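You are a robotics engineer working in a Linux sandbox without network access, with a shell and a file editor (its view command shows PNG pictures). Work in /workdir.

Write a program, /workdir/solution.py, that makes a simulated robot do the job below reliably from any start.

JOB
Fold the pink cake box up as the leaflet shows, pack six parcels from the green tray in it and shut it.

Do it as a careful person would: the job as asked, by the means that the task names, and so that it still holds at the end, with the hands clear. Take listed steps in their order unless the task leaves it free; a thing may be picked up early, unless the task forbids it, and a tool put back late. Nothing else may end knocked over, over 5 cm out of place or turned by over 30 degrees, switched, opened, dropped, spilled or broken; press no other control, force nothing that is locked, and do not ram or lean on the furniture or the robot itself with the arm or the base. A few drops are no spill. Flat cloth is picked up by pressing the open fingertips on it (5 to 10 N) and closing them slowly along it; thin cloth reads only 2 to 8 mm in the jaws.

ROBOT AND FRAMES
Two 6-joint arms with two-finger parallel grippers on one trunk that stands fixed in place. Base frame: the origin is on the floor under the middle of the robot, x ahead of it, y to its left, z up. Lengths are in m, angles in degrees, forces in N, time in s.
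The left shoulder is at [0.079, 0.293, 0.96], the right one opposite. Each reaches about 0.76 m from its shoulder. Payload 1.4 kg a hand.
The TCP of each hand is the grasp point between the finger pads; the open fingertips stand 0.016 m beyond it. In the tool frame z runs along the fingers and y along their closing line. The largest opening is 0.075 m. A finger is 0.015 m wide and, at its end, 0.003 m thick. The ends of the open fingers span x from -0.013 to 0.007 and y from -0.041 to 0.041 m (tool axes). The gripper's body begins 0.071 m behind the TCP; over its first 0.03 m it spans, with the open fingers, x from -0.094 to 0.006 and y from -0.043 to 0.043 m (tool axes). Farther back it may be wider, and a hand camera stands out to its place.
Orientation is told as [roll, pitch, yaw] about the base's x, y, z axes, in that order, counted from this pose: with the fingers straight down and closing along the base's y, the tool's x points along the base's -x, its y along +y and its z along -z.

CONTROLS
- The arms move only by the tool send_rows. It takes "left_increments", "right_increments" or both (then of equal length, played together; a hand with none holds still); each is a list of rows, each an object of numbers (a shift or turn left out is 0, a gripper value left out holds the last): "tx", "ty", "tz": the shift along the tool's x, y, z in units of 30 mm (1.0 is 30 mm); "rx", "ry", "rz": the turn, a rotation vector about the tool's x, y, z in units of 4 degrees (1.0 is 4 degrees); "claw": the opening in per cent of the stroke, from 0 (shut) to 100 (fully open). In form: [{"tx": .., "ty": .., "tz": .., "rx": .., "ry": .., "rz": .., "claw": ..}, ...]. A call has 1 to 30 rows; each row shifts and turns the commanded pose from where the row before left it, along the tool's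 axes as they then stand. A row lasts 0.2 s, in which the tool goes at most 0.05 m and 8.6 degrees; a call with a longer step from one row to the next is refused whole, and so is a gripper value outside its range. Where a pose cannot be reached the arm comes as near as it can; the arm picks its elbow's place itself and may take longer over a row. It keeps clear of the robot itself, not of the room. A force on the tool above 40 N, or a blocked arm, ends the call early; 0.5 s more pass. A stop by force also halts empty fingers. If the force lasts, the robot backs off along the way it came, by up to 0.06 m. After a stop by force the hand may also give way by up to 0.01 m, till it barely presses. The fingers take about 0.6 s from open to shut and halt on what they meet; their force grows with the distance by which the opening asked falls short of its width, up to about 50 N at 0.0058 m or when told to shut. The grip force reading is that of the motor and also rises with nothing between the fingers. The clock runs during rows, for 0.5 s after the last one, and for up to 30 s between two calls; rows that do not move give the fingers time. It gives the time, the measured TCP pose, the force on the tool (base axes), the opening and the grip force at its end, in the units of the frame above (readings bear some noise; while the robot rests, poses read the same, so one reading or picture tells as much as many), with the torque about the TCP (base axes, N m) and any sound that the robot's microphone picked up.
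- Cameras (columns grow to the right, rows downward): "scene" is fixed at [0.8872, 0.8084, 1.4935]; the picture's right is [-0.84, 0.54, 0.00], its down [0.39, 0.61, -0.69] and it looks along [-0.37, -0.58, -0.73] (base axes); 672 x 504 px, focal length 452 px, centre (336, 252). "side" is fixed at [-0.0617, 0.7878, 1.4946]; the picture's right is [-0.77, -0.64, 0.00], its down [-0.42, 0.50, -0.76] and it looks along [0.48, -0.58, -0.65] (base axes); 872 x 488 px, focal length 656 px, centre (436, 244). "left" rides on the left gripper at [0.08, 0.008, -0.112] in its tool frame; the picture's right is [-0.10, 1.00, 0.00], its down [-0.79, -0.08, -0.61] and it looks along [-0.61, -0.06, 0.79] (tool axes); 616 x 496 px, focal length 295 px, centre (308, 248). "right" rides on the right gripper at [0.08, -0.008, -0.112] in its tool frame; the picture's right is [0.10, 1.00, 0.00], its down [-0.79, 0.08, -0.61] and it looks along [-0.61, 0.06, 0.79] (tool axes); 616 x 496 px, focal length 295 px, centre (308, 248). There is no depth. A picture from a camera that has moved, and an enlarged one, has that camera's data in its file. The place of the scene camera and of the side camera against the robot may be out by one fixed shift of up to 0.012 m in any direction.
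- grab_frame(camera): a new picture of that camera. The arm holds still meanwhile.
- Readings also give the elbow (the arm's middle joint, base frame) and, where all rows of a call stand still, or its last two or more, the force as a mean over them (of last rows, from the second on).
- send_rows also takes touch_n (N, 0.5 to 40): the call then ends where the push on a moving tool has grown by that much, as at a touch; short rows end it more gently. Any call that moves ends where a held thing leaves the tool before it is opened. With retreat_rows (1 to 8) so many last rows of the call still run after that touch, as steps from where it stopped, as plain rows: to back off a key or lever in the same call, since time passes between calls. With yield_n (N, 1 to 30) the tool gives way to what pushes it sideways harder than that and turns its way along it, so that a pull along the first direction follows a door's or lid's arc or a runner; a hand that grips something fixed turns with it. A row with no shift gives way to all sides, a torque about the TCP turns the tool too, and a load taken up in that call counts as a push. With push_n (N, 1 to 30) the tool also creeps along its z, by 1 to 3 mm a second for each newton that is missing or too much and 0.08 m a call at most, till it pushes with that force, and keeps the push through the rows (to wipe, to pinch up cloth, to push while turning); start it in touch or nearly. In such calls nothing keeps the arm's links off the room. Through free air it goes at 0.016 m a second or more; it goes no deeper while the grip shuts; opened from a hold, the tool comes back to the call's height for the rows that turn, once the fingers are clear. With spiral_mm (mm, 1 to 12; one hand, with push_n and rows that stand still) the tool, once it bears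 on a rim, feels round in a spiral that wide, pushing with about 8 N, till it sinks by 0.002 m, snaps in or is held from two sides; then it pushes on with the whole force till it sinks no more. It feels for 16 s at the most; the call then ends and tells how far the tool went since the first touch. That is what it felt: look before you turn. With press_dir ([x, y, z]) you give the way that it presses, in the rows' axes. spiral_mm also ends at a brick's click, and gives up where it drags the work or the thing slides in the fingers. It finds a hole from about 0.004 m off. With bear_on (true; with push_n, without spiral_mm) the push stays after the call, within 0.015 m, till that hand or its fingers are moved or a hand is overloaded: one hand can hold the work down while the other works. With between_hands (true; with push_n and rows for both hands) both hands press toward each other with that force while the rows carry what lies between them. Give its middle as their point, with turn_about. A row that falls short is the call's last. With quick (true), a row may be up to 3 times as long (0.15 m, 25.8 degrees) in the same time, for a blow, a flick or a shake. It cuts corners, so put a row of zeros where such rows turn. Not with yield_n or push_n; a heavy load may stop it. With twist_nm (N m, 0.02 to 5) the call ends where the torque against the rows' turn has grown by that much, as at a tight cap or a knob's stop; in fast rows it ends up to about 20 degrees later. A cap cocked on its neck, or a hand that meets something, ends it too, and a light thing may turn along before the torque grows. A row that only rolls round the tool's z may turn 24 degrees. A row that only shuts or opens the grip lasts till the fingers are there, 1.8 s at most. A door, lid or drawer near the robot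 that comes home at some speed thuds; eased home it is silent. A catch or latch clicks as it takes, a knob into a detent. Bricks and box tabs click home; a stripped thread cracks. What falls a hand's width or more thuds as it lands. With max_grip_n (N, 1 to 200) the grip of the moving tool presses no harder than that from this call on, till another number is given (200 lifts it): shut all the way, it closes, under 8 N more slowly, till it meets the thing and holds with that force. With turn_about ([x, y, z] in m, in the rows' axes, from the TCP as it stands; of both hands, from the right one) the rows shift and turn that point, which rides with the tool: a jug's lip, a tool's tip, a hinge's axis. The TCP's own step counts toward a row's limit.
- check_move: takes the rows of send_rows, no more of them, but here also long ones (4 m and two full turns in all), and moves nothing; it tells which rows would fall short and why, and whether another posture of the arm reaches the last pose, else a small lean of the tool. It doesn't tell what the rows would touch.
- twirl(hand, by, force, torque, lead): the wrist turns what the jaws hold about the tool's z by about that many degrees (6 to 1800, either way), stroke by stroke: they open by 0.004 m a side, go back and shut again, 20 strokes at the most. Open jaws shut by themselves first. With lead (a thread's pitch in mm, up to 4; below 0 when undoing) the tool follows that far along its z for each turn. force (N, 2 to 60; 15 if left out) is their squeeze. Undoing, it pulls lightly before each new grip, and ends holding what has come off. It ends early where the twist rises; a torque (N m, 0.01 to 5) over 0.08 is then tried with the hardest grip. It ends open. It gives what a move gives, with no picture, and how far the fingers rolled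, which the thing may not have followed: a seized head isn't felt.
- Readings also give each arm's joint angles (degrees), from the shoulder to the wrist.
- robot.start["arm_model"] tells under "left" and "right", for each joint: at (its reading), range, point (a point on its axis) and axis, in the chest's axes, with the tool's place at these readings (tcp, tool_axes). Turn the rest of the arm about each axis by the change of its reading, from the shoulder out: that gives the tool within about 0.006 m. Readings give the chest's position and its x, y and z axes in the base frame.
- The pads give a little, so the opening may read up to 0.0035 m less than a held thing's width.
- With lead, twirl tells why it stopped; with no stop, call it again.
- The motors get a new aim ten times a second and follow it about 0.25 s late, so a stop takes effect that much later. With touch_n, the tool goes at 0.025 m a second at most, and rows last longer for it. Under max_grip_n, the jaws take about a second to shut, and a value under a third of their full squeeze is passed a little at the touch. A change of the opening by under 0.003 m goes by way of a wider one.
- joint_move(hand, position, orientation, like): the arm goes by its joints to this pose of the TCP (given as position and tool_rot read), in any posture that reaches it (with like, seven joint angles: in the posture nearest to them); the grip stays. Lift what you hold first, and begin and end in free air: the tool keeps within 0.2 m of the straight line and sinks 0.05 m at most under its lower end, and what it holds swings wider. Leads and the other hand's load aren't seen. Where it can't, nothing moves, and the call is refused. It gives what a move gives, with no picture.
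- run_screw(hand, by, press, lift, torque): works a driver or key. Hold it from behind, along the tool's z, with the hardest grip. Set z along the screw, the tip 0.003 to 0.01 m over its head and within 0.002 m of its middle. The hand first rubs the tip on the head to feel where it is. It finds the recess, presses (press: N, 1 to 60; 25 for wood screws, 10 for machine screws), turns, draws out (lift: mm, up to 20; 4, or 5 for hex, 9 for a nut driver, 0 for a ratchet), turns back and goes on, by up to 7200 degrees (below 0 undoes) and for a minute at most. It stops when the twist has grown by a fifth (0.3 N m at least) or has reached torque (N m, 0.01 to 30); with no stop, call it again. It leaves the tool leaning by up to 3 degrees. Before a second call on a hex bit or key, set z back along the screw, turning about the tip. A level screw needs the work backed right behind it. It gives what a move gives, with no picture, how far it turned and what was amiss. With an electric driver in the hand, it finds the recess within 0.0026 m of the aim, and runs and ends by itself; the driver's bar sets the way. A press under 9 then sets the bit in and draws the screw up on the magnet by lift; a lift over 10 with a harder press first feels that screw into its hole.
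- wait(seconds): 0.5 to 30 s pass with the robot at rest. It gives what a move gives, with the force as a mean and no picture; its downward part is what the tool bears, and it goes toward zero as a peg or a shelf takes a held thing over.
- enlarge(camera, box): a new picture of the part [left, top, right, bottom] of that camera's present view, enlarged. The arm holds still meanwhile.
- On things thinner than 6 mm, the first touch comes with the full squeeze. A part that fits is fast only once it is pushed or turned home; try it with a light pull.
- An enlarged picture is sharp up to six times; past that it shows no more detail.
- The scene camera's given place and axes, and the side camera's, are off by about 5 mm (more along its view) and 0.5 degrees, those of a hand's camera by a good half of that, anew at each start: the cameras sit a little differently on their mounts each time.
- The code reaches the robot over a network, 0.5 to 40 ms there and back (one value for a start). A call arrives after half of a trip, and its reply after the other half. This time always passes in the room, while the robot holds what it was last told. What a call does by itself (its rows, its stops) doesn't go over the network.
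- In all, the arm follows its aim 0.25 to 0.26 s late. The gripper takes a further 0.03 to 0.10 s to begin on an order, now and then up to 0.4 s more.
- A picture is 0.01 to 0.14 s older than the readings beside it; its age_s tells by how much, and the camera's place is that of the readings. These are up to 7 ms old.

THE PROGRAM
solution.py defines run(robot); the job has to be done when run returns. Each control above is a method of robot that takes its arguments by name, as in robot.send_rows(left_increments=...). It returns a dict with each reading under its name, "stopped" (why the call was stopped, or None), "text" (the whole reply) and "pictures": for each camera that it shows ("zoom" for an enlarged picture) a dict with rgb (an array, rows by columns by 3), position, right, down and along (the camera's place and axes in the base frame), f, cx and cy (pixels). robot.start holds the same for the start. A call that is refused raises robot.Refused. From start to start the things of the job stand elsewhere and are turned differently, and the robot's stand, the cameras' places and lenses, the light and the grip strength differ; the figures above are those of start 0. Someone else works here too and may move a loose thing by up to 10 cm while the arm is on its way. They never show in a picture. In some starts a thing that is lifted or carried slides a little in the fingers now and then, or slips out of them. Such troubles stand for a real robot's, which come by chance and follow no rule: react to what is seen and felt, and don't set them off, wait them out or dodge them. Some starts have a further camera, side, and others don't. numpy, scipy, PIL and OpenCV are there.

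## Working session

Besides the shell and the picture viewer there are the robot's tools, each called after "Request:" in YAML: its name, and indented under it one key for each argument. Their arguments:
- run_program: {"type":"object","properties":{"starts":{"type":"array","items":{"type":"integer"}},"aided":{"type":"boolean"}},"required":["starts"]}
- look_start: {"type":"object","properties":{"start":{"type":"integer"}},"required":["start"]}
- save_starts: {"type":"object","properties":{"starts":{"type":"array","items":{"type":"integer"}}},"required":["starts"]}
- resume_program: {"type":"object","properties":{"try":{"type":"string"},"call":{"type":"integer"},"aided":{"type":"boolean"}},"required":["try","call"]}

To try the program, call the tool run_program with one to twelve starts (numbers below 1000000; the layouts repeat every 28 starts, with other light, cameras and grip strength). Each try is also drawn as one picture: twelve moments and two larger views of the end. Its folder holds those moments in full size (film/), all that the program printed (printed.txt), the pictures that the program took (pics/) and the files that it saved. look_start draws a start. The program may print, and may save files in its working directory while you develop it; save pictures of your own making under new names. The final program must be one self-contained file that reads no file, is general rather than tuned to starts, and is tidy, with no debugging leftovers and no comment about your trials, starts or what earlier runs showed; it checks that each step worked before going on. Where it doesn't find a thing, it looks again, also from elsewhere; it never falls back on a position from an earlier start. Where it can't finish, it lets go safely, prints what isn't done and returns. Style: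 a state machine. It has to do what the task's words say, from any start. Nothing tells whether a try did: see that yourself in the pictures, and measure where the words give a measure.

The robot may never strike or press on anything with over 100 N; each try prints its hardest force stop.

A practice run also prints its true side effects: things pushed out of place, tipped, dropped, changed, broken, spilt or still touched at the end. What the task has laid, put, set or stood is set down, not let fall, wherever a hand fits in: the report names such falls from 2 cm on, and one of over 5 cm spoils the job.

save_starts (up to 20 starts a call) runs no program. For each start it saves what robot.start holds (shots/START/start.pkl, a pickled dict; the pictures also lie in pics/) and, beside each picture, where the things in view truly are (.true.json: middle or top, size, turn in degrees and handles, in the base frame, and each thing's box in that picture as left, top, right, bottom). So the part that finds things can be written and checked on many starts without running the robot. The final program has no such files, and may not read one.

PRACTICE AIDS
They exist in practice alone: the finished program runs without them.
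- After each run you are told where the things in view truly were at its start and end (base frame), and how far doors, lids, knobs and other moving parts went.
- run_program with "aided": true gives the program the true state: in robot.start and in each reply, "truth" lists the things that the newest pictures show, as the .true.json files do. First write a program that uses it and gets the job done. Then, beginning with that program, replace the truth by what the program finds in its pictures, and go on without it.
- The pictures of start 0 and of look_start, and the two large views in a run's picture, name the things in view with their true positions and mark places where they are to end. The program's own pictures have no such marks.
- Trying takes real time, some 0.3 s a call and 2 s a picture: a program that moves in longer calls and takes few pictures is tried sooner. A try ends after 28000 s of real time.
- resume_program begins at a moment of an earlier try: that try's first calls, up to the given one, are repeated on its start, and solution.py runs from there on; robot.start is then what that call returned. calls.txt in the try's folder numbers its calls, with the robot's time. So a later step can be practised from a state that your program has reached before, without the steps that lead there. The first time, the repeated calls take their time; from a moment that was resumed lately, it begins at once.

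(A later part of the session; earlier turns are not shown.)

```bash
cd /workdir && cat src/9z_job.py
```

```text
# ---------------------------------------------------------------- the job
PATIENCE = 6
EARS = ['near front ear', 'far front ear', 'far back ear', 'near back ear']
VIEWPOINTS = {'left': [mm(-90, 40, 280), mm(-110, 0, 210), mm(-40, 130, 210), mm(-40, -40, 190)],
              'right': [mm(-60, -170, 270), mm(-90, -130, 210), mm(0, -190, 200), mm(-40, -100, 190)]}
# What is left to do when a state does not get through.
STEPS = {'survey': 'find the box', 'calibrate': 'find the box', 'near_side': 'fold the side walls', 'far_side': 'fold the side walls',
         'ears': 'fold the ears in', 'front': 'fold the front wall', 'latch': 'lock the inner wall', 'lid_flaps': 'fold the lid\'s flaps',
         'back': 'fold the back wall', 'count': 'pack the parcels', 'take': 'pack the parcels', 'put': 'pack the parcels',
         'shut': 'shut the lid'}


class Job:
    """The state machine: each state is a method that does a step, checks it and names the next state."""

    def __init__(self, robot):
        self.world = World(robot.start)
        self.mover = Mover(robot, self.world)
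        self.state, self.interrupted, self.setbacks = 'survey', None, Counter()
        self.tray = self.hold = None
        self.turned_ears, self.waiting, self.packed = set(), [], set()

    def step(self):
        try:
            self.state = getattr(self, self.state)()
        except (Trouble, self.mover.robot.Refused) as trouble:
            if self.state in ('give_up', 'leave'):
                self.state = 'leave' if self.state == 'give_up' else 'done'
                return
            if self.state != 'recover':
                self.interrupted = self.state
            self.setbacks[self.interrupted] += 1
            self.state = 'recover' if self.setbacks[self.interrupted] <= PATIENCE else 'give_up'
            print(f'Trying to {STEPS[self.interrupted]}: {trouble}')

    # -------- finding things
    def survey(self):
        """Find the blank, the tray and the table's edge roughly; at a second try, from other places."""
        world, mover, tries = self.world, self.mover, sum(self.setbacks.values())
        views = {camera: View(world, camera, picture) for camera, picture in mover.robot.start['pictures'].items()}
        if tries:
            for hand, y in (('left', 0.2), ('right', -0.2)):
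                table = level_grid((0.3, y - 0.2), (0.65, y + 0.25), 0.1, TABLE).reshape(-1, 3)
                views[hand] = mover.peer(hand, np.array([0.3, y * (0.8 + 0.3 * (tries % 3)), TABLE + 0.36]), table)
            views['scene'] = mover.view('scene')
        own = [views[camera] for camera in ('scene', 'left', 'right')]
        (place, yaw, blank_match), (*self.tray, tray_match) = find_blank(own), find_tray(own)
        if min(blank_match, tray_match) < 0.5:
            raise Trouble('the blank or the tray is not to be seen')
        world.box_lie = *place[:2], yaw
        world.box_may_move(0.015, 4)
        world.study(views['scene'], 0, WIDE_REACHES)
        edge = find_table_edge([view for view in views.values() if view.arm is None], place)
        world.table_edge = place[0] - 0.14 if edge is None else edge
        self.mark_tray()
        free = max(world.outline()[:, 0].max(), self.tray[0][0] + 0.15, 0.59) + 0.02
        leaning = about([0, 1, 0], 27)
        world.blocks['beyond'] = np.array([free, 0, TABLE]) + leaning @ [0.3, 0, 0], leaning, np.array([0.3, 1, 0.5])
        return 'calibrate'

    def mark_tray(self):
        place, yaw = self.tray
        self.world.blocks['tray'] = np.r_[place[:2], TABLE], about(UP, yaw), np.r_[TRAY[:2] / 2, 0.023]

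    def calibrate(self):
        """Pictures of the flat blank in unlike postures tell how each arm differs from its readings."""
        world, mover = self.world, self.mover
        for hand, eyes in VIEWPOINTS.items():
            mover.park(OTHER[hand])
            tools, good = [], 0
            for eye in eyes:
                view = mover.peer(hand, world.box_place + eye, world.in_room(EDGE_PLACE[::8]), tools, STROKE)
                tools.append(mover.aim(hand)[1])
                if good < 2:
                    world.fit_fingertips(view)
                good += world.study(view, 0, WIDE_REACHES, max(7 - 4 * good, 0))
            if good < 3:
                raise Trouble(f'the {hand} hand does not see the blank well')
        self.see_tray()
        mover.park('right')
        return 'near_side'

    def see_tray(self):
        view = self.peer_at('right', self.tray[0], 0.13)
        *tray, match = find_tray([view])
        if match > 0.6:
            self.tray = tray
        self.mark_tray()

    def peer_at(self, hand, middle, reach, unlike=()):
        """A picture of the table's top about a point."""
        targets = level_grid(middle[:2] - reach, middle[:2] + 1.1 * reach, reach / 2, TABLE).reshape(-1, 3)
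        eye = np.r_[middle[:2] - 0.04 * unit((middle - self.world.arms[hand].points[0])[:2]), TABLE + 0.17 + reach]
        return self.mover.peer(hand, eye, targets, unlike)

    def find_box(self):
        """Look where the box was; if it is not there, where the scene camera shows the most pink."""
        world, mover, tools = self.world, self.mover, []
        for height in (0.3, 0.36, 0.33, 0.42):
            view = mover.peer('left', world.in_room([-0.08, 0.04, height]), world.outline(), tools)
            tools.append(mover.aim('left')[1])
            if world.study(view, 0.12):
                return
            if len(tools) == 2:
                mover.park('left')
                world.search_table(mover.view('scene'))
        raise Trouble('the box is not to be found')

    # -------- folding
    @property
    def working_x(self):
        return max(0.4, self.world.table_edge + 0.093)

    def misplaced(self, goal, distance, degrees):
        return lies_apart(self.world.box_lie, goal, distance, degrees) or self.world.box_lie[0] < self.world.table_edge + 0.078

    def square_up(self):
        """Bring the box to where both arms work on it best; after a setback, to a slightly different place."""
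        world, setbacks = self.world, self.setbacks[self.state]
        goal = np.array([0.4, 0.22, -8]) + (self.working_x - 0.4) * np.array([1, 0.4, -120])
        goal = clear_of_tray(world, goal + (setbacks > 1) * np.array([0, 0.015, 6 * (-1) ** setbacks]), 0.04)
        if self.misplaced(goal, *((0.012, 4) if setbacks > 1 else (0.02, 6))):
            self.mover.park('right')
            slide_box(self.mover, goal)

    def draw_near(self):
        """The same for a blank that has no wall yet to be taken by."""
        for _ in range(4):
            _, y, yaw = self.world.box_lie
            goal = clear_of_tray(self.world, np.array([self.working_x, np.clip(y, 0.2, 0.3), yaw]), 0.02)
            if self.misplaced(goal, 0.025, 5):
                drag_blank(self.mover, goal)

    def near_side(self):
        self.raise_side('near', self.draw_near)
        return 'far_side'

    def far_side(self):
        self.raise_side('far', self.square_up)
        return 'ears'

    def raise_side(self, wall, place_box):
        """A side wall that leans outward would hold its ears too high for the front wall to close over them."""
        world = self.world
        for _ in range(8):
            if world.angles[wall] >= 84:
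                return world.expect(wall, world.angles[wall], 2)
            if wall == 'far' or world.angles[wall] < 8:
                place_box()
            if world.angles[wall] < 36:
                nip(self.mover, wall, fold_for(81))
            else:
                crease_wall(self.mover, wall, 21 if world.angles[wall] < 72 else 24)
        raise Trouble(f'the {wall} wall does not stay upright')

    def ears(self):
        for ear in EARS * 3:
            if ear not in self.turned_ears:
                self.square_up()
                turn_ear(self.mover, ear)
                if self.world.angles[ear] > 72:
                    self.turned_ears.add(ear)
        if len(self.turned_ears) < len(EARS):
            raise Trouble('an ear does not stay in')
        for ear in EARS:
            self.world.expect(ear, self.world.angles[ear], 2)
        return 'front'

    def front(self):
        """Raise the edge of the inner wall, and lift the whole front by it."""
        world, mover = self.world, self.mover
        if world.angles['front'] < 30:
            self.square_up()
            if world.angles['front'] < 6:
                fold_flap(mover, 'inner', 40, 8)
            lift_front(mover)
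        if world.angles['front'] < 30:
            raise Trouble('the front does not stay up')
        return 'latch'

    def latch(self):
        """Each of the two tabs clicks as it goes home; a front that stands by itself is trusted only after more tries."""
        world, mover = self.world, self.mover
        if world.angles['front'] < 30:
            return 'front'
        if world.angles['front'] < 84:
            mover.clicks = 0
        if mover.clicks < 2:
            if self.setbacks['latch']:
                self.square_up()
            try:
                comb = roll_front(mover, propping_steps if world.angles['rim'] + world.angles['inner'] > 70 else rolling_steps)
                press_rim(mover, comb)
                mover.park('right')
                release_front(mover, comb.section)
            finally:
                world.loosen_together(('front', 'rim', 'inner'), FRONT_SHAPES)
            mover.look('left')
        if world.angles['front'] < 84 or mover.clicks < 2 and self.setbacks['latch'] < 2:
            raise Trouble('the tabs are not in their slots')
        for hinge, angle in zip(('front', 'rim', 'inner'), LATCHED):
            world.expect(hinge, angle, 1)
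        return 'lid_flaps'

    def lid_flaps(self):
        for hinge, rest, least in (('near wing', 94, 88), ('far wing', 94, 88), ('tuck', 64, 45)):
            self.square_up()
            fold_flap(self.mover, hinge, rest, least)
        return 'back'

    def back(self):
        world, mover = self.world, self.mover
        self.square_up()
        if lid_slope(world) < 11:
            lift_lid(mover)
        if lid_slope(world) < 11:
            raise Trouble('the lid does not stay off the table')
        raise_back(mover)
        self.find_box()
        if world.angles['back'] < 30:
            raise Trouble('the back wall does not stay up')
        world.expect('back', world.angles['back'], 3)
        return 'count'

    # -------- packing
    def level_at(self, place):
        """The height of the middle of a parcel that lies here: in the box, on the tray or on the bare table."""
        on_tray = (np.abs((place - self.tray[0]) @ about(UP, self.tray[1]))[:2] < TRAY[:2] / 2).all()
        return np.r_[place[:2], PARCEL_LEVEL if on_tray or self.in_box(place) else TABLE + PARCEL[2] / 2]

    def in_box(self, place):
        return (np.abs(self.world.in_box(place)[:2]) < 0.09).all()

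    def spot(self, k):
        return Parcel(self.level_at(self.world.in_room(SPOTS[k])), self.world.box_lie[2] + 90)

    def mark_parcels(self, but=None):
        world = self.world
        others = [self.spot(k) for k in self.packed] + [parcel for parcel in self.waiting if parcel is not but]
        world.blocks = {'beyond': world.blocks['beyond'], **dict(enumerate(map(parcel_block, others)))}

    def count(self):
        """Find the six parcels: those that were set down on their spots in the box are packed, the others wait."""
        world, mover, found = self.world, self.mover, []
        places = [('right', self.tray[0], 0.15), ('right', (2 * self.tray[0] + world.in_room(RELAY)) / 3, 0.2),
                  ('left', world.in_room(RELAY / 2), 0.15), ('left', world.box_place, 0.08)]
        if self.packed:
            places.insert(0, places.pop())
        tools = {'left': [], 'right': []}
        for hand, middle, reach in places * 2:
            mover.park(OTHER[hand])
            view = self.peer_at(hand, middle, reach, tools[hand])
            tools[hand].append(mover.aim(hand)[1])
            found += find_parcels(view, np.r_[middle[:2], PARCEL_LEVEL], reach + 0.06)
            found.sort(key=lambda sighting: -sighting[2])
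            found = [one for k, one in enumerate(found) if all(np.linalg.norm(one[0] - other[0]) > 0.028 for other in found[:k])]
            if sum(quality > 0.85 for *_, quality in found) >= len(SPOTS):
                break
        self.waiting = [Parcel(self.level_at(place), yaw) for place, yaw, _ in found[:len(SPOTS)]]
        for k in list(self.packed):
            there = [parcel for parcel in self.waiting if np.linalg.norm(parcel.place - self.spot(k).place) < 0.02]
            self.waiting = [parcel for parcel in self.waiting if not any(parcel is other for other in there)]
            if not there and len(found) >= len(SPOTS):
                self.packed.remove(k)
        if len(self.packed) == len(SPOTS):
            return 'shut'
        if not self.waiting:
            raise Trouble('a parcel is not to be found')
        return 'take'

    def goal_for(self, hold):
        """Where a hand sets its parcel down: the left one in the box, the right one within the left one's reach."""
        world = self.world
        if hold.hand == 'left':
            free = [k for k in range(len(SPOTS)) if k not in self.packed]
            return next((self.spot(k) for k in free if plan_put(world, self.spot(k), Hold('left', 0, 0, False), 0)), self.spot(free[0]))
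        place = self.level_at(world.in_room(RELAY))
        away = place - world.arms['right'].points[0]
        return Parcel(place, np.degrees(np.arctan2(away[1], away[0])) + 90 * hold.lengthwise)

    def take(self):
        """The left hand takes a parcel that it reaches with ease; else the right one fetches one for it."""
        world = self.world
        self.waiting.sort(key=lambda parcel: np.linalg.norm(parcel.place - world.box_place))
        for (hand, reach, pivot), parcel in product((('left', 0.5, 12), ('right', 0.8, 24), ('left', 0.65, 24)), self.waiting):
            self.mark_parcels(parcel)
            near = np.linalg.norm((parcel.place - world.arms[hand].points[1])[:2]) < reach
            if near and (hold := plan_hold(world, hand, parcel, self.goal_for, pivot)):
                self.mover.park(OTHER[hand])
                self.waiting = [other for other in self.waiting if other is not parcel]
                take_parcel(self.mover, parcel, hold)
                self.hold = hold
                return 'put'
        raise Trouble('no parcel can be taken')

    def put(self):
        world, mover, hold = self.world, self.mover, self.hold
        self.mark_parcels()
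        goal = self.goal_for(hold)
        put_parcel(mover, goal, hold)
        self.hold = None
        if hold.hand == 'right':
            self.waiting.append(goal)
            return 'take'
        self.packed.add(min(range(len(SPOTS)), key=lambda k: np.linalg.norm(self.spot(k).place - goal.place)))
        return 'take' if self.waiting and len(self.packed) < len(SPOTS) else 'count'

    # -------- shutting, and leaving off
    def shut(self):
        world, mover = self.world, self.mover
        self.mark_tray()
        mover.park('right')
        shut_lid(mover, 112 if self.setbacks['shut'] else 105)
        mover.park('right')
        world.loosen_together(('back', 'lid', 'tuck'), LID_SHAPES)
        self.find_box()
        if world.angles['back'] + world.angles['lid'] < 176:
            raise Trouble('the lid does not stay down')
        return 'leave'

    def recover(self):
        """Let go, find the box again and take up the step that was interrupted."""
        mover = self.mover
        if self.hold and not has_parcel(mover, self.hold.hand):
            self.hold = None
        for hand in ('right', 'left'):
            mover.let_go(hand, bool(self.hold) and self.hold.hand == hand)
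        if self.interrupted in ('survey', 'calibrate'):
            return 'survey'
        mover.withdraw()
        self.find_box()
        if self.interrupted in ('take', 'put'):
            return 'put' if self.hold else 'count'
        return self.interrupted

    def give_up(self):
        steps = list(dict.fromkeys(STEPS.values()))
        print('Not done:', ', '.join(steps[steps.index(STEPS[self.interrupted]):]))
        if self.hold:
            hand, pose = self.hold.hand, self.mover.aim(self.hold.hand)
            self.mover.play({hand: self.mover.along_lines(hand, [raised(pose, TABLE + 0.015 - pose[0][2])])}, touch_n=12)
        return 'leave'

    def leave(self):
        for hand in ('right', 'left'):
            self.mover.let_go(hand)
            self.mover.park(hand, STROKE)
        return 'done'


def run(robot):
    job = Job(robot)
    while job.state != 'done':
        job.step()
```

```bash
cd /workdir && sed -n 1,330p src/7_folds.py
```

```text
# ---------------------------------------------------------------- folding a flap with one hand
WIDE = 0.074
PIN = 23
STEEP = 43
# For each flap that lies flat at first: its length, and the stretch of its hinge that has a straight edge.
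FLAPS = {'near': (0.04905, -0.068, 0.068), 'far': (0.04905, -0.068, 0.068),
         'near wing': (0.041, 0.199, 0.263), 'far wing': (0.041, -0.263, -0.199),
         'tuck': (0.04, -0.06, 0.06), 'inner': (0.0457, -0.024, 0.024)}


def fold_for(rest):
    """How far a crease must be folded, and held, to spring back to this angle."""
    return (rest + 6.2) / 0.648


class Section:
    """The plane across a crease, in which a hand with its jaws across that crease works.

    Points are (outward, up) from the hinge; with a tilt above 0 the fingers point outward. The hand may also be
    pitched along the hinge, and flipped. Its inner finger is the one on the parent panel's side.
    """

    def __init__(self, world, hinge, hand, offset, pitch, flip):
        self.world, self.hinge, self.hand, self.offset, self.pitch, self.flip = world, hinge, hand, offset, pitch, flip
        self.locate()

    def locate(self):
        parent, point, out, _ = PANELS[self.hinge]
        fold, shift = self.world.frames()[parent]
        self.out = unit((fold @ out) * [1, 1, 0])
        self.along = cross(self.out, UP)
        self.origin = fold @ point + shift + self.offset * self.along
        self.origin[2] = TABLE + CARD / 2
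        self.upright = about(self.out, self.pitch) @ np.column_stack([-self.flip * self.along, self.flip * self.out, -UP])
        self.corner = 0. if self.pitch == 0 else 0.005 if self.upright[2, 0] < 0 else -0.006

    def inner_tip(self, opening):
        return np.array([self.corner, -self.flip * opening / 2, FINGERTIP])

    def pose(self, point, tilt, opening):
        """The pose that puts the inner fingertip at this point."""
        tool = about(self.along, tilt) @ self.upright
        return self.origin + point[0] * self.out + point[1] * UP - tool @ self.inner_tip(opening), tool

    def press(self, force, opening, outer_share=0., inward=0.1):
        return -force * (UP + inward * self.out), self.inner_tip((opening + CARD) * (1 - 2 * outer_share))


def foothold(inset, tilt):
    """Where the inner fingertip stands on the parent panel."""
    return np.array([-inset, CARD / 2 + 0.003 * max(0, ray(tilt)[1])])


def nip_span(length, angle, tilt, inset):
    """The opening at which the outer finger bears on the flap, and how far up that finger the flap's edge lies."""
    foot, outside = foothold(inset, tilt), ray(angle - 90)
    edge = length * ray(angle) + CARD / 2 * outside - foot
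    opening = edge @ ray(tilt) if angle < 90 + tilt else (CARD / 2 - foot @ outside) / (ray(tilt) @ outside)
    return opening, edge @ ray(tilt + 90)


def plan_nip(world, hinge, inset, wanted):
    """The handiest section across the crease, and how far the hand can tilt in it."""
    _, first, last = FLAPS[hinge]
    tilts, options = np.r_[-4, np.linspace(1, wanted, 11)], []
    for offset, pitch, flip in product(np.linspace(first, last, 5), (0, 12, -12, 24, -24), (1, -1)):
        section = Section(world, hinge, 'left', offset, pitch, flip)
        tcps, tools = map(np.array, zip(*(section.pose(foothold(inset, t), t, 0.065) for t in tilts)))
        joints, slack = world.arms['left'].reach(tcps, tools)
        free = (slack > np.interp(tilts, [20, 36], [5, 9])) & (np.abs(joints - joints[0]).max(1) < 2.5)
        if free[tilts < 25].all():
            free[1:] &= world.room_for('left', tcps[1:], tools[1:], 0.065, carried_by([hinge])) > 0
            count = int(np.cumprod(free).sum())
            if count and tilts[count - 1] > 22:
                worth = (tilts[count - 1] - 0.3 * abs(pitch) + 0.4 * min(slack[:count].min(), 20)
                         - 80 * abs(offset - (first + last) / 2))
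                options.append((worth, section, tilts[count - 1]))
    if not options:
        raise Trouble(f'the {hinge} flap is out of reach')
    return max(options, key=lambda option: option[0])[1:]


def nip(mover, hinge, goal):
    """Pin the parent panel with one fingertip, and fold the flap farther with the other.

    The edge of a low flap cannot slide on the finger, so the hand tilts about the pinning fingertip and carries it
    up; a steep flap is folded on by the jaws. From flat, it takes three nips or so.
    """
    world = mover.world
    length, start = FLAPS[hinge][0], max(world.angles[hinge], 0)
    flat, steep = start < 8, start > STEEP
    inset = min(0.9 * length, WIDE - (0.008 if steep else 0.005) - length * ray(start)[0])
    section, most = plan_nip(world, hinge, inset, 36 if flat else 40 if steep else min(52, goal - 82))
    hand, arm = section.hand, mover.arms[section.hand]
    span, depth = nip_span(length, start, 0, inset)
    lean, share = (-2.8, 0.2) if flat else (0., 0.)

    def carried(tilt):
        """The opening with the edge still as far up the finger as at first."""
        return inset * ray(tilt)[0] + np.sqrt(max(length ** 2 - (max(depth, 0) + inset * ray(tilt)[1]) ** 2, 0))

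    def over(height, opening=WIDE):
        return section.pose(foothold(inset, 0) + [0, height], lean, opening)

    def follow(*rows, **options):
        mover.follow(hand, *rows, insist=True, **options)

    edge = length * ray(start)[1]
    mover.travel(hand, over(edge + 0.012), WIDE)
    mover.confirm(hand)
    if abs(max(world.angles[hinge], 0) - start) > 6:
        return
    section.locate()
    world.loosen(hinge, 0, 36 if flat else 110)
    mover.settle(hand, over(edge + 0.008), 0.0012, 2)
    descent = [over(height) for height in np.linspace(edge + 0.008, 0.003, int(edge / 0.012) + 2)[1:]]
    follow(descent + [over(0)] * 3, None, [section.press(force, WIDE, share, 0) for force in [0] * (len(descent) + 1) + [5, 10]])
    if steep:
        tilts = np.linspace(0, most, int(most / 4.5) + 2)
        upright = nip_span(length, min(goal, 90), 0, inset)[0] - 0.001
        openings = np.linspace(WIDE, upright, 7)[1:]
        follow([over(0, held(openings, k)) for k in range(7)], openings, [section.press(16, opening) for opening in openings])
        angles = np.r_[np.linspace(90, 100, len(tilts)), np.linspace(100, goal, max(int((goal - 100) / 4), 0) + 2)[1:]]
        tilts = np.r_[tilts, [most] * (len(angles) - len(tilts))]
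        spans = np.array([nip_span(length, min(angle, goal), tilt, inset)[0] for angle, tilt in zip(angles, tilts)])
        for part in np.array_split(np.arange(len(tilts)), 3):
            follow([section.pose(foothold(inset, tilts[k]), tilts[k], spans[k]) for k in part], spans[part] - 0.0015,
                   [section.press(PIN, spans[k]) for k in part])
    else:
        follow([over(0, span - 0.001)] * 5, [span - 0.016],
               [section.press(force, span, share) for force in (13, 13, 13, 16, 19)], max_grip_n=9)
        tilts = np.r_[np.linspace(lean, 2, 8 if flat else 3), np.linspace(2, most, int(most / (2.6 if start < 20 else 4)) + 1)[1:]]
        spans = np.array([carried(tilt) for tilt in tilts]) + arm.opening - span
        squeezes = [13] if flat else [11 if start < 20 else 7, 7]
        for part, squeeze in zip(np.array_split(np.arange(len(tilts)), len(squeezes)), squeezes):
            follow([section.pose(foothold(inset, tilts[k]), tilts[k], spans[k]) for k in part], [spans[part[-1]] - 0.007],
                   [section.press(PIN, spans[k]) for k in part], max_grip_n=squeeze)
    if not flat:
        mover.rest(6 if goal > 130 and steep else 3)
    openings = np.r_[arm.opening, np.linspace(arm.opening, WIDE, int((WIDE - arm.opening) / 0.011) + 2)]
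    tilts = np.linspace(most, 10, int(most / 8) + 2)[1:]
    follow([section.pose(foothold(inset, most), most, opening) for opening in openings]
           + [section.pose(foothold(inset, t) + [0, 0.003 * k], t, WIDE) for k, t in enumerate(tilts)]
           + [section.pose([-inset, height], 10, WIDE) for height in (0.035, 0.065)],
           openings, [section.press(force, opening, 0, 0) for force, opening in
                      [*zip(np.linspace(12, 7, len(openings)), openings), (4, WIDE), (0, WIDE)]], max_grip_n=200)
    if arm.opening < 0.06 or arm.pose[0][2] < TABLE + 0.05:
        raise Trouble(f'the hand has not come free of the {hinge} flap')
    look_across(mover, section, (-0.14, -0.12, -0.1, -0.08) if flat else (-0.07, -0.05, -0.09) if steep else (-0.01, 0.01, -0.03))


def look_across(mover, section, places):
    """Look at a flap from the first of these places across its crease that the hand reaches."""
    for outward in places:
        if mover.arms[section.hand].reach(*section.pose([outward, 0.085], 10, 0))[1] > 4:
            mover.travel(section.hand, section.pose([outward, 0.085], 10, 0), 0.)
            break
    mover.look(section.hand)


def fold_flap(mover, hinge, rest, least):
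    """Nip a flap till it rests at the least angle; a stubborn one is allowed to fall short by a little."""
    world, goal, firm_nips = mover.world, fold_for(rest), 0
    for _ in range(12):
        before = world.angles[hinge]
        if before > least - 2 * max(firm_nips - 1, 0):
            return world.expect(hinge, before, 2)
        nip(mover, hinge, goal)
        if before > STEEP and world.angles[hinge] > 72:
            goal, firm_nips = goal + 0.8 * (fold_for(rest) - fold_for(world.angles[hinge])), firm_nips + 1
    raise Trouble(f'the {hinge} flap does not stay up')


# ---------------------------------------------------------------- folding with both hands
def lowest_tip(tool):
    """The corner of the shut fingertips that comes down first."""
    return mm(*(np.clip(-tool[2, :2] * 12, -1, 1) * [5.5, 2.5]), 16)


def plan_pin(world, hand, spots, other):
    """The pose in which the shut fingers best hold the card down at one of these spots of the box."""
    away = unit(world.box_place - world.arms[hand].points[0])[:2]
    motions = []
    for spot in spots:
        point = np.r_[world.in_room(spot)[:2], TABLE + CARD]
        point[0] = max(point[0], world.table_edge + 0.025)
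        motions += [(0.3 * cost, [point + 0.004 * UP - tool @ lowest_tip(tool)], [tool])
                    for cost, tool in stances(25 * away, (0, 14, 28), range(-180, 180, 20))]
    for berth in (0.03, 0.008):
        if motion := handiest(world, hand, motions, 0, 0.003, other=other, berth=berth):
            return motion[1][0] - 0.004 * UP, motion[2][0]
    return None


def pin(mover, hand, pose, force):
    mover.travel(hand, raised(pose, 0.02), 0.)
    pose, = mover.confirm(hand, pose)
    mover.pins[hand] = pose, force
    mover.follow(hand, [raised(pose, height) for height in (0.013, 0.007, 0.002)] + [pose] * 3, None,
                 [(-part * force * UP, lowest_tip(pose[1])) for part in (0, 0, 0, 0.2, 0.6, 1)])
    return pose


def unpin(mover, hand, rise=0.04):
    pose, force = mover.pins.pop(hand)
    mover.follow(hand, [pose] * 2 + [raised(pose, height) for height in (0.005, *np.arange(0.02, rise + 0.001, 0.02))], None,
                 [(-part * force * UP, lowest_tip(pose[1])) for part in (0.5, 0)])


def check_pinch(mover, panel):
    if not 0.0008 < mover.arms['left'].opening < 0.0042:
        raise Trouble(f'the jaws have missed the {panel}')


def ear_grip(world, ear, angle, flip, pitch, lead=0):
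    """The pose in which the jaws hold the upper edge of an ear of an upright wall, or stand askew by a lead."""
    wall, hinge, out, outline = PANELS[ear]
    fold, shift = world.frames({wall: 91, ear: angle})[ear]
    along = unit((world.frames({wall: 91, ear: angle + lead})[ear][0] @ out) * [1, 1, 0])
    tool = about(cross(along, UP), pitch) @ np.column_stack([flip * along, flip * cross(along, UP), -UP])
    return fold @ (hinge + 0.045 * out + [0.127 * np.sign(outline[0, 0]), 0, 0]) + shift - tool @ TIP, tool


def ear_limit(flip, pitch):
    """The angle of an ear at which the finger that holds it meets the wall."""
    reach = 0.038 - 0.017 * np.tan(np.radians(pitch + (41 if flip > 0 else 0)))
    return 175 - np.degrees(np.arctan2(0.0075, reach))


def plan_ear(world, ear):
    """The grip that turns an ear the farthest (flip, pitch, lead), the angle that it gets to, and the other hand's pin."""
    arm, start = world.arms['left'], world.angles[ear]
    spots = [mm(x, y, 0) for x, y in ((-62, -165), (0, -165), (62, -165), (-62, -115), (62, -115))]
    for most, flip in product((157, 150, 143, 136), (-1, 1) if ear.startswith('near') else (1, -1)):
        motions = []
        for pitch, lead in product((0, 10, -10, 20, -20), (0, 12, 24)):
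            end = min(most, ear_limit(flip, pitch))
            poses = [ear_grip(world, ear, angle, flip, pitch) for angle in np.linspace(start + lead, end, 7)]
            tcps, tools = map(np.array, zip(ear_grip(world, ear, start, flip, pitch, lead), *poses))
            motions.append((0.3 * abs(pitch) + 0.5 * lead + most - end, tcps, tools, flip, pitch, lead, end))
        if motion := handiest(world, 'left', motions, 0.004, 0, ignore=[ear, PANELS[ear][0]], other=[]):
            swept = [block for joints in arm.reach(*motion[1:3])[0] for block in arm.blocks(joints, 0.03)]
            if anchor := plan_pin(world, 'right', spots, swept):
                return *motion[3:], anchor
    raise Trouble(f'the {ear} is out of reach')


def turn_ear(mover, ear):
    """Pinch an ear and turn it about its crease, past the right angle and back; the other hand holds the box."""
    world = mover.world
    flip, pitch, lead, end, anchor = plan_ear(world, ear)
    mover.travel('left', raised(ear_grip(world, ear, world.angles[ear], flip, pitch, lead), 0.04), 0.032 + lead / 2000)
    pin(mover, 'right', anchor, 14)
    world.loosen(ear, *((-32, 20) if world.angles[ear] < 10 else world.angles[ear] + np.array([-16, 16])))
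    mover.confirm('left')
    start, rest = world.angles[ear], min(89, 0.565 * (end - 13.5) + 10)
    first = ear_grip(world, ear, start, flip, pitch, lead)
    out, back = ([ear_grip(world, ear, angle, flip, pitch) for angle in np.linspace(a, b, int(abs(b - a) / 8) + 2)]
                 for a, b in ((start + lead, end), (end, rest)))
    world.loosen(ear, -30, 130)
    mover.settle('left', raised(first, 0.035), 0.002, 2)
    mover.follow('left', [raised(first, height) for height in (0.022, 0.01, 0, 0)])
    mover.follow('left', [between(first, out[0], share) for share in (0.3, 0.6, 1, 1, 1, 1)], 0.)
    check_pinch(mover, ear)
    mover.follow('left', out + out[-1:] * 18 + back + back[-1:])
    mover.follow('left', back[-1:] * 3 + [raised(back[-1], height) for height in (0.01, 0.03, 0.05)], 0.024)
    unpin(mover, 'right')
    mover.park('right')
    if not mover.glance('left'):
        raise Trouble('the box is not where it was')
    world.expect(ear, world.angles[ear], 4)


# ---------------------------------------------------------------- the front wall
LATCHED = 90, 84, 96
# The angles of the front wall, its rim and the inner wall: as lifted, half rolled, rolled but loose, and fast.
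FRONT_SHAPES = ([(front, 8, 10) for front in range(0, 55, 6)] + [(70, 65, 70), (80, 70, 85), LATCHED]
                + [(front, *roll) for front in range(14, 63, 8) for roll in ((22, 8), (40, 12), (55, 18), (45, 40), (52, 60))])


def lifting_steps():
    """The outer finger goes under the raised edge of the inner wall and carries the whole front up.

    Each step is the inner fingertip's place, the tilt, the opening, the force, and the share of the outer finger.
    """
    def step(tip, force=(0, 0)):
        return tip - 0.045 * ray(-28), -28, 0.045, np.array(force, float), 1.

    steps = [step(mm(*tip)) for tip in ((116, 28), (110, 14), (107, 6), (106, 2.5), (106, 2))]
    steps += [step(mm(out, 2), (-push, 0)) for out, push in ((100, 1), (95, 2), (93, 3), (93, 3))]
    for angle in np.r_[3, 6, 10:95:6]:
        force = 2 * ray(angle + 90) - np.interp(angle, [30, 70], [3, 0]) * ray(angle)
        steps.append(step(np.interp(angle, [40, 90], [0.093, 0.084]) * ray(angle), force))
    return steps + steps[-1:] * 8 + [step(mm(*tip)) for tip in ((20, 86), (45, 80), (70, 75), (88, 82), (95, 100))]


def rolling_steps(tilt):
    """The inner finger pushes the front up and rolls the inner wall over, while the outer one backs the wall.

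    It bears close to the rim, so that the rim folds ahead of the inner crease.
    """
    top, radius = np.array([0, 0.0491]), 0.027
    steps = [(np.array([out, up]), tilt, 0., np.zeros(2), 0.) for out, up in ((0.1, 0.085), (0.1, 0.055))]
    for angle in range(36, 90, 9):
        steps.append(((top[1] + radius) * ray(angle) + 0.0045 * ray(angle - 90), tilt, 0., 2.5 * ray(angle + 90), 0.))
    for angle in np.r_[90:187:8, 186, 186]:
        tip = top + radius * ray(angle) + np.interp(angle, [90, 180], [0.0045, CARD / 2]) * ray(angle - 90)
        backing = np.interp(angle, [90, 114, 162, 186], [0.006, 0.02, 0.02, 0.008])
        force = np.array([np.interp(angle, [130, 186], [-4, -2]), 7 * ray(angle)[0]])
        steps.append((tip, tilt, (backing - tip[0]) / ray(tilt)[0], force, 0.))
    return steps


def propping_steps(tilt):
    """A front that has been rolled before needs only to be pushed upright."""
    steps = [(mm(75, up), tilt, 0., np.zeros(2), 0.) for up in (85, 50, 24)]
    return steps + [(0.04 * ray(angle) + 0.003 * ray(angle - 90), tilt, 0., 2 * ray(angle + 90), 0.) for angle in range(20, 91, 7)]


def combing_steps(tilt):
    """Astride the front wall, the inner finger takes the inner wall down and the jaws shut it against the wall."""
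    steps = [(mm(-35, up), tilt, 0.056, np.array([-press / 4, -press]), 0.) for up, press in ((85, 0), (62, 0), (48, 0), (40, 2), (35, 4), (35, 4))]
    steps += [(mm(-37, 34), part * tilt, 0.062, np.array([0., -4]), 0.) for part in (0.73, 0.46, 0.23, 0)]
    return steps + [(mm(out, up), 0, (backing - out) / 1000, np.array([0., -press]), 0.) for out, up, backing, press in (
        (-35, 31, 20, 4), (-35, 29, 10, 4), (-34, 26, 3, 4), (-32, 22, 2, 3), (-27, 18, 2, 2), (-22, 16, 2, 0),
        (-17, 16, 1.5, 0), (-12, 16.5, 0.5, 0), (-8, 17, -1, 0), (-8, 17, -3.5, 0), (-8, 17, -3.5, 0))]
```

```bash
cd /workdir && cat src/8_lid.py; cat src/9_parcels.py
```

```text
# ---------------------------------------------------------------- the lid
LID_FLEX = 12
TUCK, TUCK_FOLD = 66, 118
# The angles of the back wall, the lid and its tuck: sprung open, ajar and shut.
LID_SHAPES = list(product(range(38, 79, 8), range(6, 63, 8), [50])) + [(87, lid, 86) for lid in range(65, 98, 3)]


def backed(pose, distance):
    return pose[0] - distance * pose[1][:, 2], pose[1]


def tuck_grip(world, angle, rest, offset, pitch, flip, tuck=TUCK):
    """The pose in which the jaws hold the edge of the tuck while the back wall is bent from its rest to this angle."""
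    fold, shift = world.frames({'back': angle, 'lid': min(0.8 * (angle - rest), LID_FLEX), 'tuck': tuck})['tuck']
    across, outward, face = fold.T
    tool = about(face, pitch) @ np.column_stack([-flip * across, -flip * face, -outward])
    return fold @ mm(offset, 320, 0) + shift - tool @ TIP, tool


def lid_slope(world):
    """The angle at which the end of the open lid stands, seen from the foot of the back wall."""
    return world.angles['back'] + 0.77 * world.angles['lid']


def lid_block(world, back, lid):
    fold, shift = world.frames({'back': back, 'lid': lid})['lid']
    return shift + fold @ mm(0, 217, 20), fold, mm(92, 81, 22)


def plan_tuck_lift(world):
    """The grip on the tuck with which to lift the lid off the table, and the angle that it gets to."""
    start = world.angles['back']
    for end in (46, 40, 35):
        motions = [(0.2 * abs(grip[1]), *map(np.array, zip(*(tuck_grip(world, angle, start, *grip) for angle in (start, end / 2, end)))), grip)
                   for grip in product((0, -35), range(-10, 41, 10), (1, -1))]
        motions = [motion for motion in motions
                   if world.room_for('left', motion[1][:1], motion[2][:1], 0.02, ['tuck'], other=[]) > 0]
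        if motions and (motion := handiest(world, 'left', motions, 0.004, 0, ignore=carried_by(['back']), other=[])):
            return motion[3], end
    raise Trouble('the tuck is out of reach')


def pin_floor(mover, swept):
    """The right hand holds the floor down, clear of the rising lid and of these blocks."""
    spots = [mm(x, y, 0) for y in (0, -25) for x in (0, -40, 40)]
    anchor = plan_pin(mover.world, 'right', spots, swept + [lid_block(mover.world, 92, 14)])
    if anchor is None:
        raise Trouble('the right hand cannot hold the floor down')
    pin(mover, 'right', anchor, 14)


def lift_lid(mover):
    """Pinch the tuck, give it its last fold, and bend the back wall up by it till a finger fits under the lid."""
    world, arm, start = mover.world, mover.arms['left'], mover.world.angles['back']
    grip, end = plan_tuck_lift(world)
    mover.travel('left', backed(tuck_grip(world, start, start, *grip), 0.04), 0.04)
    pin_floor(mover, [block for angle in (start, end / 2, end)
                      for block in arm.blocks(arm.reach(*tuck_grip(world, angle, start, *grip))[0], 0.03)])
    mover.confirm('left')
    rest = 0.6 * (end - 12)
    way = [tuck_grip(world, angle, start, *grip) for angle in np.linspace(start, end, 14)]
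    back = [tuck_grip(world, angle, rest, *grip) for angle in np.linspace(end, rest, 9)]
    folding = [tuck_grip(world, start, start, *grip, tuck) for tuck in np.linspace(TUCK, TUCK_FOLD, 7)]
    world.expect('tuck', TUCK, 5)
    world.loosen_together(('back', 'lid'), list(product(range(0, 31, 2), range(0, 13, 4))))
    mover.settle('left', backed(way[0], 0.035), 0.0015, 2)
    mover.follow('left', [backed(way[0], distance) for distance in (0.022, 0.01, 0, 0)])
    mover.grip('left', 0.)
    check_pinch(mover, 'tuck')
    mover.follow('left', folding + folding[-1:] * 15)
    mover.follow('left', folding[::-1])
    mover.follow('left', way + way[-1:] * 16)
    mover.follow('left', back + back[-1:])
    mover.follow('left', back[-1:] * 3 + [backed(back[-1], distance) for distance in (0.01, 0.03, 0.05, 0.07)], 0.024)
    mover.look('left')


def behind_lid(world, back, lid, inset, gap=0.0045):
    """The point off the lid's outer face, so far in from its end."""
    fold, shift = world.frames({'back': back, 'lid': lid})['lid']
    return fold @ [0, 0.298 - inset, -gap] + shift


def pushing_point(world, back, lid):
    """Where a fingertip pushes the lid: near its end at first, later toward its middle, to leave room for the other hand."""
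    inset = np.interp(back, [20, 50, 90], [0.024, 0.033, 0.023]) + np.interp(lid, [14, 30, 60], [0, 0.017, 0.072])
    return behind_lid(world, back, lid, inset)


def raising_points(world):
    """The way of a fingertip that comes in behind the end of the lid and pushes the back wall upright, and the lid's last angle."""
    bent = np.clip(world.angles['lid'] - 8, 0, 44)
    rest = min(lid_slope(world) - 0.77 * bent, 55)
    low = max(rest - 11, 3.5)
    points = [behind_lid(world, angle, bent, inset) for angle, inset in ((rest, -0.05), (low, -0.03), (low, -0.005), (low, 0.012))]
    points += list(np.linspace(points[-1], pushing_point(world, low, bent), 2 + int(bent / 15))[1:-1])
    return points + [pushing_point(world, angle, bent + np.clip(0.5 * (angle - rest), 0, LID_FLEX))
                     for angle in np.linspace(low, 91, int((91 - low) / 4.5) + 1)[1:]], bent + LID_FLEX


def tip_at(point, tool):
    return point - tool @ TIP, tool


def plan_push(world, points):
    """The handiest tool axes with which the shut fingers, coming from behind the lid, pass through these points."""
    lean = -32 * world.box_axes[:2, 1] + 12 * unit(world.box_place - world.arms['left'].points[0])[:2]
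    points = np.array(points)[np.linspace(0, len(points) - 1, 7).round().astype(int)]
    motions = [(0.4 * cost, points - tool @ TIP, [tool] * len(points)) for cost, tool in stances(lean, (0, 10, 20))]
    motion = handiest(world, 'left', motions, 0, 0.003, ignore=list(PANELS))
    if motion is None:
        raise Trouble('the lid is out of reach')
    return motion[2][0]


def raise_back(mover):
    """Push the lid from behind till the back wall stands, and hold it there for the crease to set."""
    world = mover.world
    points, _ = raising_points(world)
    tool = plan_push(world, points)
    mover.travel('left', tip_at(points[0], tool), 0.)
    if 'right' not in mover.pins:
        pin_floor(mover, mover.arms['left'].blocks())
    poses = [tip_at(point, tool) for point in raising_points(world)[0]]
    world.loosen_together(('back', 'lid'), list(product(range(10, 63, 4), range(0, 41, 8))))
    mover.follow('left', poses)
    mover.rest(8)
    mover.follow('left', poses[-2::-1])
    unpin(mover, 'right')
    mover.park('right')


def plan_stop(world, other):
    """The tool axes with which the shut fingers of the right hand keep the box from sliding, and guide the tuck."""
    points = world.in_room([mm(0, -93, 30), mm(0, -125, 50), mm(0, -120, 135), tuck_point(64, 108), tuck_point(82, 108)])
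    lean = 40 * world.box_axes[:2, 1] + 10 * unit(world.box_place - world.arms['right'].points[0])[:2]
    motions = [(0.3 * cost, [points[0] - tool @ TIP], [tool]) for cost, tool in stances(lean, (0, 10, 20))
               if world.arms['right'].reach(points - tool @ TIP, np.array([tool] * len(points)))[1].min() > 4]
    motion = motions and handiest(world, 'right', motions, 0, 0.002, other=other)
    if not motion:
        raise Trouble('the front of the box is out of reach')
    return motion[2][0]


def tuck_frame(lid, tuck):
    return panel_frames({'back': 88, 'lid': lid + 2, 'tuck': tuck})['tuck']


def tuck_point(lid, tuck):
    """Where in the box's frame a fingertip bears on the outside of the tuck, above the rim."""
    fold, shift = tuck_frame(lid, tuck)
    return fold @ [0, 0.298 + np.interp(lid, [76, 82], [0.03, 0.015]), -0.0035] + shift


def on_lid(world, tool, *angles):
    return [tip_at(pushing_point(world, 90, lid), tool) for lid in angles]


def tuck_in(mover, depth):
    """The left hand pushes the lid over; the right one backs the box at first, then bends the tuck in to this angle.

    Meanwhile the lid is held between the two fingertips, so that the box does not slide. Returns the left tool's axes.
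    """
    world, arm = mover.world, mover.arms['left']
    points, bent = raising_points(world)
    left = plan_push(world, points + [pushing_point(world, 90, lid) for lid in np.linspace(bent, 90, 13)])
    swept = [block for pose in on_lid(world, left, bent, 60, 90) for block in arm.blocks(arm.reach(*pose)[0], 0)]
    right = plan_stop(world, swept + [lid_block(world, 90, lid) for lid in (30, 45, 60)])

    def ahead(*places):
        return [tip_at(world.in_room(mm(0, *place)), right) for place in places]

    def both(lids, tucks):
        lids, tucks = np.broadcast_arrays(lids, tucks)
        efforts = np.interp(tucks, [55, 100], [0, 1])
        presses = [(-(2 + 5 * effort) * UP - 2 * effort * world.box_axes[:, 1], TIP) for effort in efforts]
        pushes = [(effort * (3.5 * world.box_axes @ tuck_frame(lid, tuck)[0][:, 2] + 1.5 * UP), TIP)
                  for lid, tuck, effort in zip(lids, tucks, efforts)]
        tips = [tip_at(world.in_room(tuck_point(*pair)), right) for pair in zip(lids, tucks)]
        mover.play({'left': mover.way_through('left', on_lid(world, left, *lids), presses),
                    'right': mover.way_through('right', tips, pushes)})

    mover.travel('left', tip_at(points[0], left), 0.)
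    mover.travel('right', *ahead((-115, 60)), 0.)
    mover.confirm('right')
    mover.follow('right', ahead((-113, 45), (-110, 32), (-103, 30), (-97, 30), (-93, 30), (-93, 30)))
    mover.settle('right', *ahead((-93, 30)), 0.002, 2)
    world.move_box(world.box_place, -0.004 * world.box_axes[:, 1], 0)
    points, bent = raising_points(world)
    world.loosen_together(('back', 'lid', 'tuck'), LID_SHAPES)
    mover.follow('left', [tip_at(point, left) for point in points])
    mover.follow('left', on_lid(world, left, *np.arange(min(bent + 5, 55), 56, 5), 55))
    mover.follow('right', ahead((-105, 35), (-125, 50), (-132, 80), (-130, 110), (-115, 135)))
    mover.follow('left', on_lid(world, left, 60, 64, 64), None, [(-2 * UP, TIP)])
    for tucks in ((5, 20, 32, 44, 55), (62, 70, 78), (85, 92, 98), (depth, depth)):
        both(64, tucks)
    for lids in ((66, 68, 70), (72, 74, 76), (78, 80, 82, 82)):
        both(lids, depth)
    mover.follow('right', ahead((-82, 60), (-100, 66), (-120, 75), (-145, 90)))
    return left


def press_lid(mover, tool, start, allowance):
    """Press the lid home from this angle; if it goes down, within the allowance, hold it there for its creases to set."""
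    world, arm = mover.world, mover.arms['left']
    home, = on_lid(world, tool, 90)
    mover.follow('left', on_lid(world, tool, *np.arange(start, 90, 2), 90, 90), None, [(-6 * UP, TIP)])
    if arm.pose[0][2] < home[0][2] + allowance:
        mover.follow('left', [home] * 3, None, [(-9 * UP, TIP)])
        mover.rest(10)
    mover.follow('left', [raised(home, height) for height in (0, 0.005, 0.01, 0.02, 0.04, 0.07, 0.1, 0.13)])


def shut_lid(mover, depth):
    world = mover.world
    if world.angles['back'] + world.angles['lid'] < 160:
        return press_lid(mover, tuck_in(mover, depth), 84, -0.001)
    tool = plan_push(world, [pushing_point(world, 90, lid) for lid in (60, 90)])
    mover.travel('left', raised(*on_lid(world, tool, 72), 0.02), 0.)
    press_lid(mover, tool, 72, 0.004)


# ---------------------------------------------------------------- the parcels
PADS = mm(0, 0, 9)
SPOTS = [mm(x, y, 0) for y in (41, -30) for x in (52, -52, 0)]
RELAY = mm(0, -150, 0)
# How a hand has a parcel: its pitch, how far off the parcel's middle, and whether the jaws span its length.
Hold = namedtuple('Hold', 'hand pitch shift lengthwise')
Parcel = namedtuple('Parcel', 'place yaw')


def parcel_block(parcel):
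    return parcel.place, about(UP, parcel.yaw), PARCEL / 2


def handiest_hold(world, parcel, hold, leeway):
    """The cost and the pose of the best way to have a parcel so, with the jaws open by a leeway; or None."""
    yaw, motions = parcel.yaw + 90 * hold.lengthwise, []
    for heading, roll in product((yaw, yaw + 180), (0, 5, -5) if hold.lengthwise else (0, 10, -10, 20, -20)):
        tool = about(UP, heading) @ about([1, 0, 0], roll) @ about([0, 1, 0], -hold.pitch) @ FINGERS_DOWN
        tcp = parcel.place + np.r_[-hold.shift * ray(heading), 0.0015 + 0.02 * abs(ray(roll)[1])] - tool @ PADS
        motions.append((0.6 * abs(roll), [tcp, tcp + 0.07 * UP], [tool] * 2))
    motion = handiest(world, hold.hand, motions, jaws_for(hold, leeway), 0.004, other=[])
    if motion is None:
        return None
    slack = world.arms[hold.hand].reach(np.array(motion[1]), np.array(motion[2]))[1].min()
    return motion[0] + max(15 - slack, 0) + 0.1 * abs(hold.pitch), (motion[1][0], motion[2][0])


def jaws_for(hold, leeway):
    return min(PARCEL[0 if hold.lengthwise else 1] + leeway, STROKE)


def plan_put(world, goal, hold, pivot=24):
    """The cost and the pose with which a held parcel is best set down, pivoting a little in the jaws; or None."""
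    puts = [(put[0] + 0.5 * abs(change), put[1]) for change in range(-pivot, pivot + 1, 12)
            if (put := handiest_hold(world, goal, hold._replace(pitch=hold.pitch + change), 0.008))]
    return min(puts, key=lambda put: put[0], default=None)


def plan_hold(world, hand, parcel, goal_for, pivot):
    """The hold with which a hand can best take a parcel to its goal, or None."""
    for shift, lengthwise in ((0, False), (0.018, False), (0, True), (0.011, True)):
        holds = [(take[0] + put[0], hold) for pitch in (-24, -12, 0, 12, 24, 36, 42, 46) for hold in [Hold(hand, pitch, shift, lengthwise)]
                 if (take := handiest_hold(world, parcel, hold, 0.02)) and (put := plan_put(world, goal_for(hold), hold, pivot))]
        if holds:
            return min(holds, key=lambda option: option[0])[1]
    return None


def parcel_near(view, place, within):
    """The parcel that a picture shows nearest to a place, or None."""
    found = [Parcel(np.r_[at[:2], place[2]], yaw) for at, yaw, _ in find_parcels(view, place, within)]
    return min((parcel for parcel in found if np.linalg.norm(parcel.place - place) < within),
               key=lambda parcel: np.linalg.norm(parcel.place - place), default=None)


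def take_parcel(mover, parcel, hold):
    """Look at a parcel from above it, grip it and lift it."""
    hand, take = hold.hand, handiest_hold(mover.world, parcel, hold, 0.02)
    for _ in range(3):
        mover.travel(hand, raised(take[1], 0.055), jaws_for(hold, 0.022))
        mover.rest()
        above, parcel = take[1], parcel_near(mover.view(hand), parcel.place, 0.045)
        if not (take := parcel and handiest_hold(mover.world, parcel, hold, 0.02)):
            raise Trouble('a parcel is not where it was')
        if np.less(pose_gap(above, take[1]), (0.012, 15)).all():
            break
    else:
        raise Trouble('a parcel is not seen alike twice')
    mover.line(hand, [raised(take[1], 0.033)])
    mover.settle(hand, raised(take[1], 0.03), 0.0015, 2)
    mover.follow(hand, [raised(take[1], height) for height in (0.018, 0.008, 0, 0)])
    mover.grip(hand, 0., max_grip_n=20)
    if not has_parcel(mover, hand) or mover.follow(hand, [raised(take[1], height) for height in (0.005, 0.02, 0.04, 0.065)], carrying=True):
        raise Trouble('a parcel was missed or slipped')


def has_parcel(mover, hand):
    return mover.arms[hand].opening > 0.012 and mover.squeeze(hand) > 4


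def put_parcel(mover, goal, hold):
    hand, put = hold.hand, plan_put(mover.world, goal, hold)
    if put is None:
        raise Trouble('there is no room to set the parcel down')
    mover.travel(hand, raised(put[1], 0.065))
    pose, = mover.confirm(hand, put[1])
    if not has_parcel(mover, hand) or mover.follow(hand, [raised(pose, height) for height in (0.05, 0.035, 0.028, 0.028)], carrying=True):
        raise Trouble('a parcel slipped')
    mover.settle(hand, raised(pose, 0.028), 0.0015, 2)
    if not has_parcel(mover, hand):
        raise Trouble('a parcel slipped')
    mover.follow(hand, [raised(pose, height) for height in (0.017, 0.008, 0.001, -0.002, -0.002)], carrying=True)
    mover.grip(hand, mover.arms[hand].opening + 0.0105, max_grip_n=200)
    mover.follow(hand, [raised(pose, height) for height in (0.005, 0.02, 0.04, 0.065)])
```

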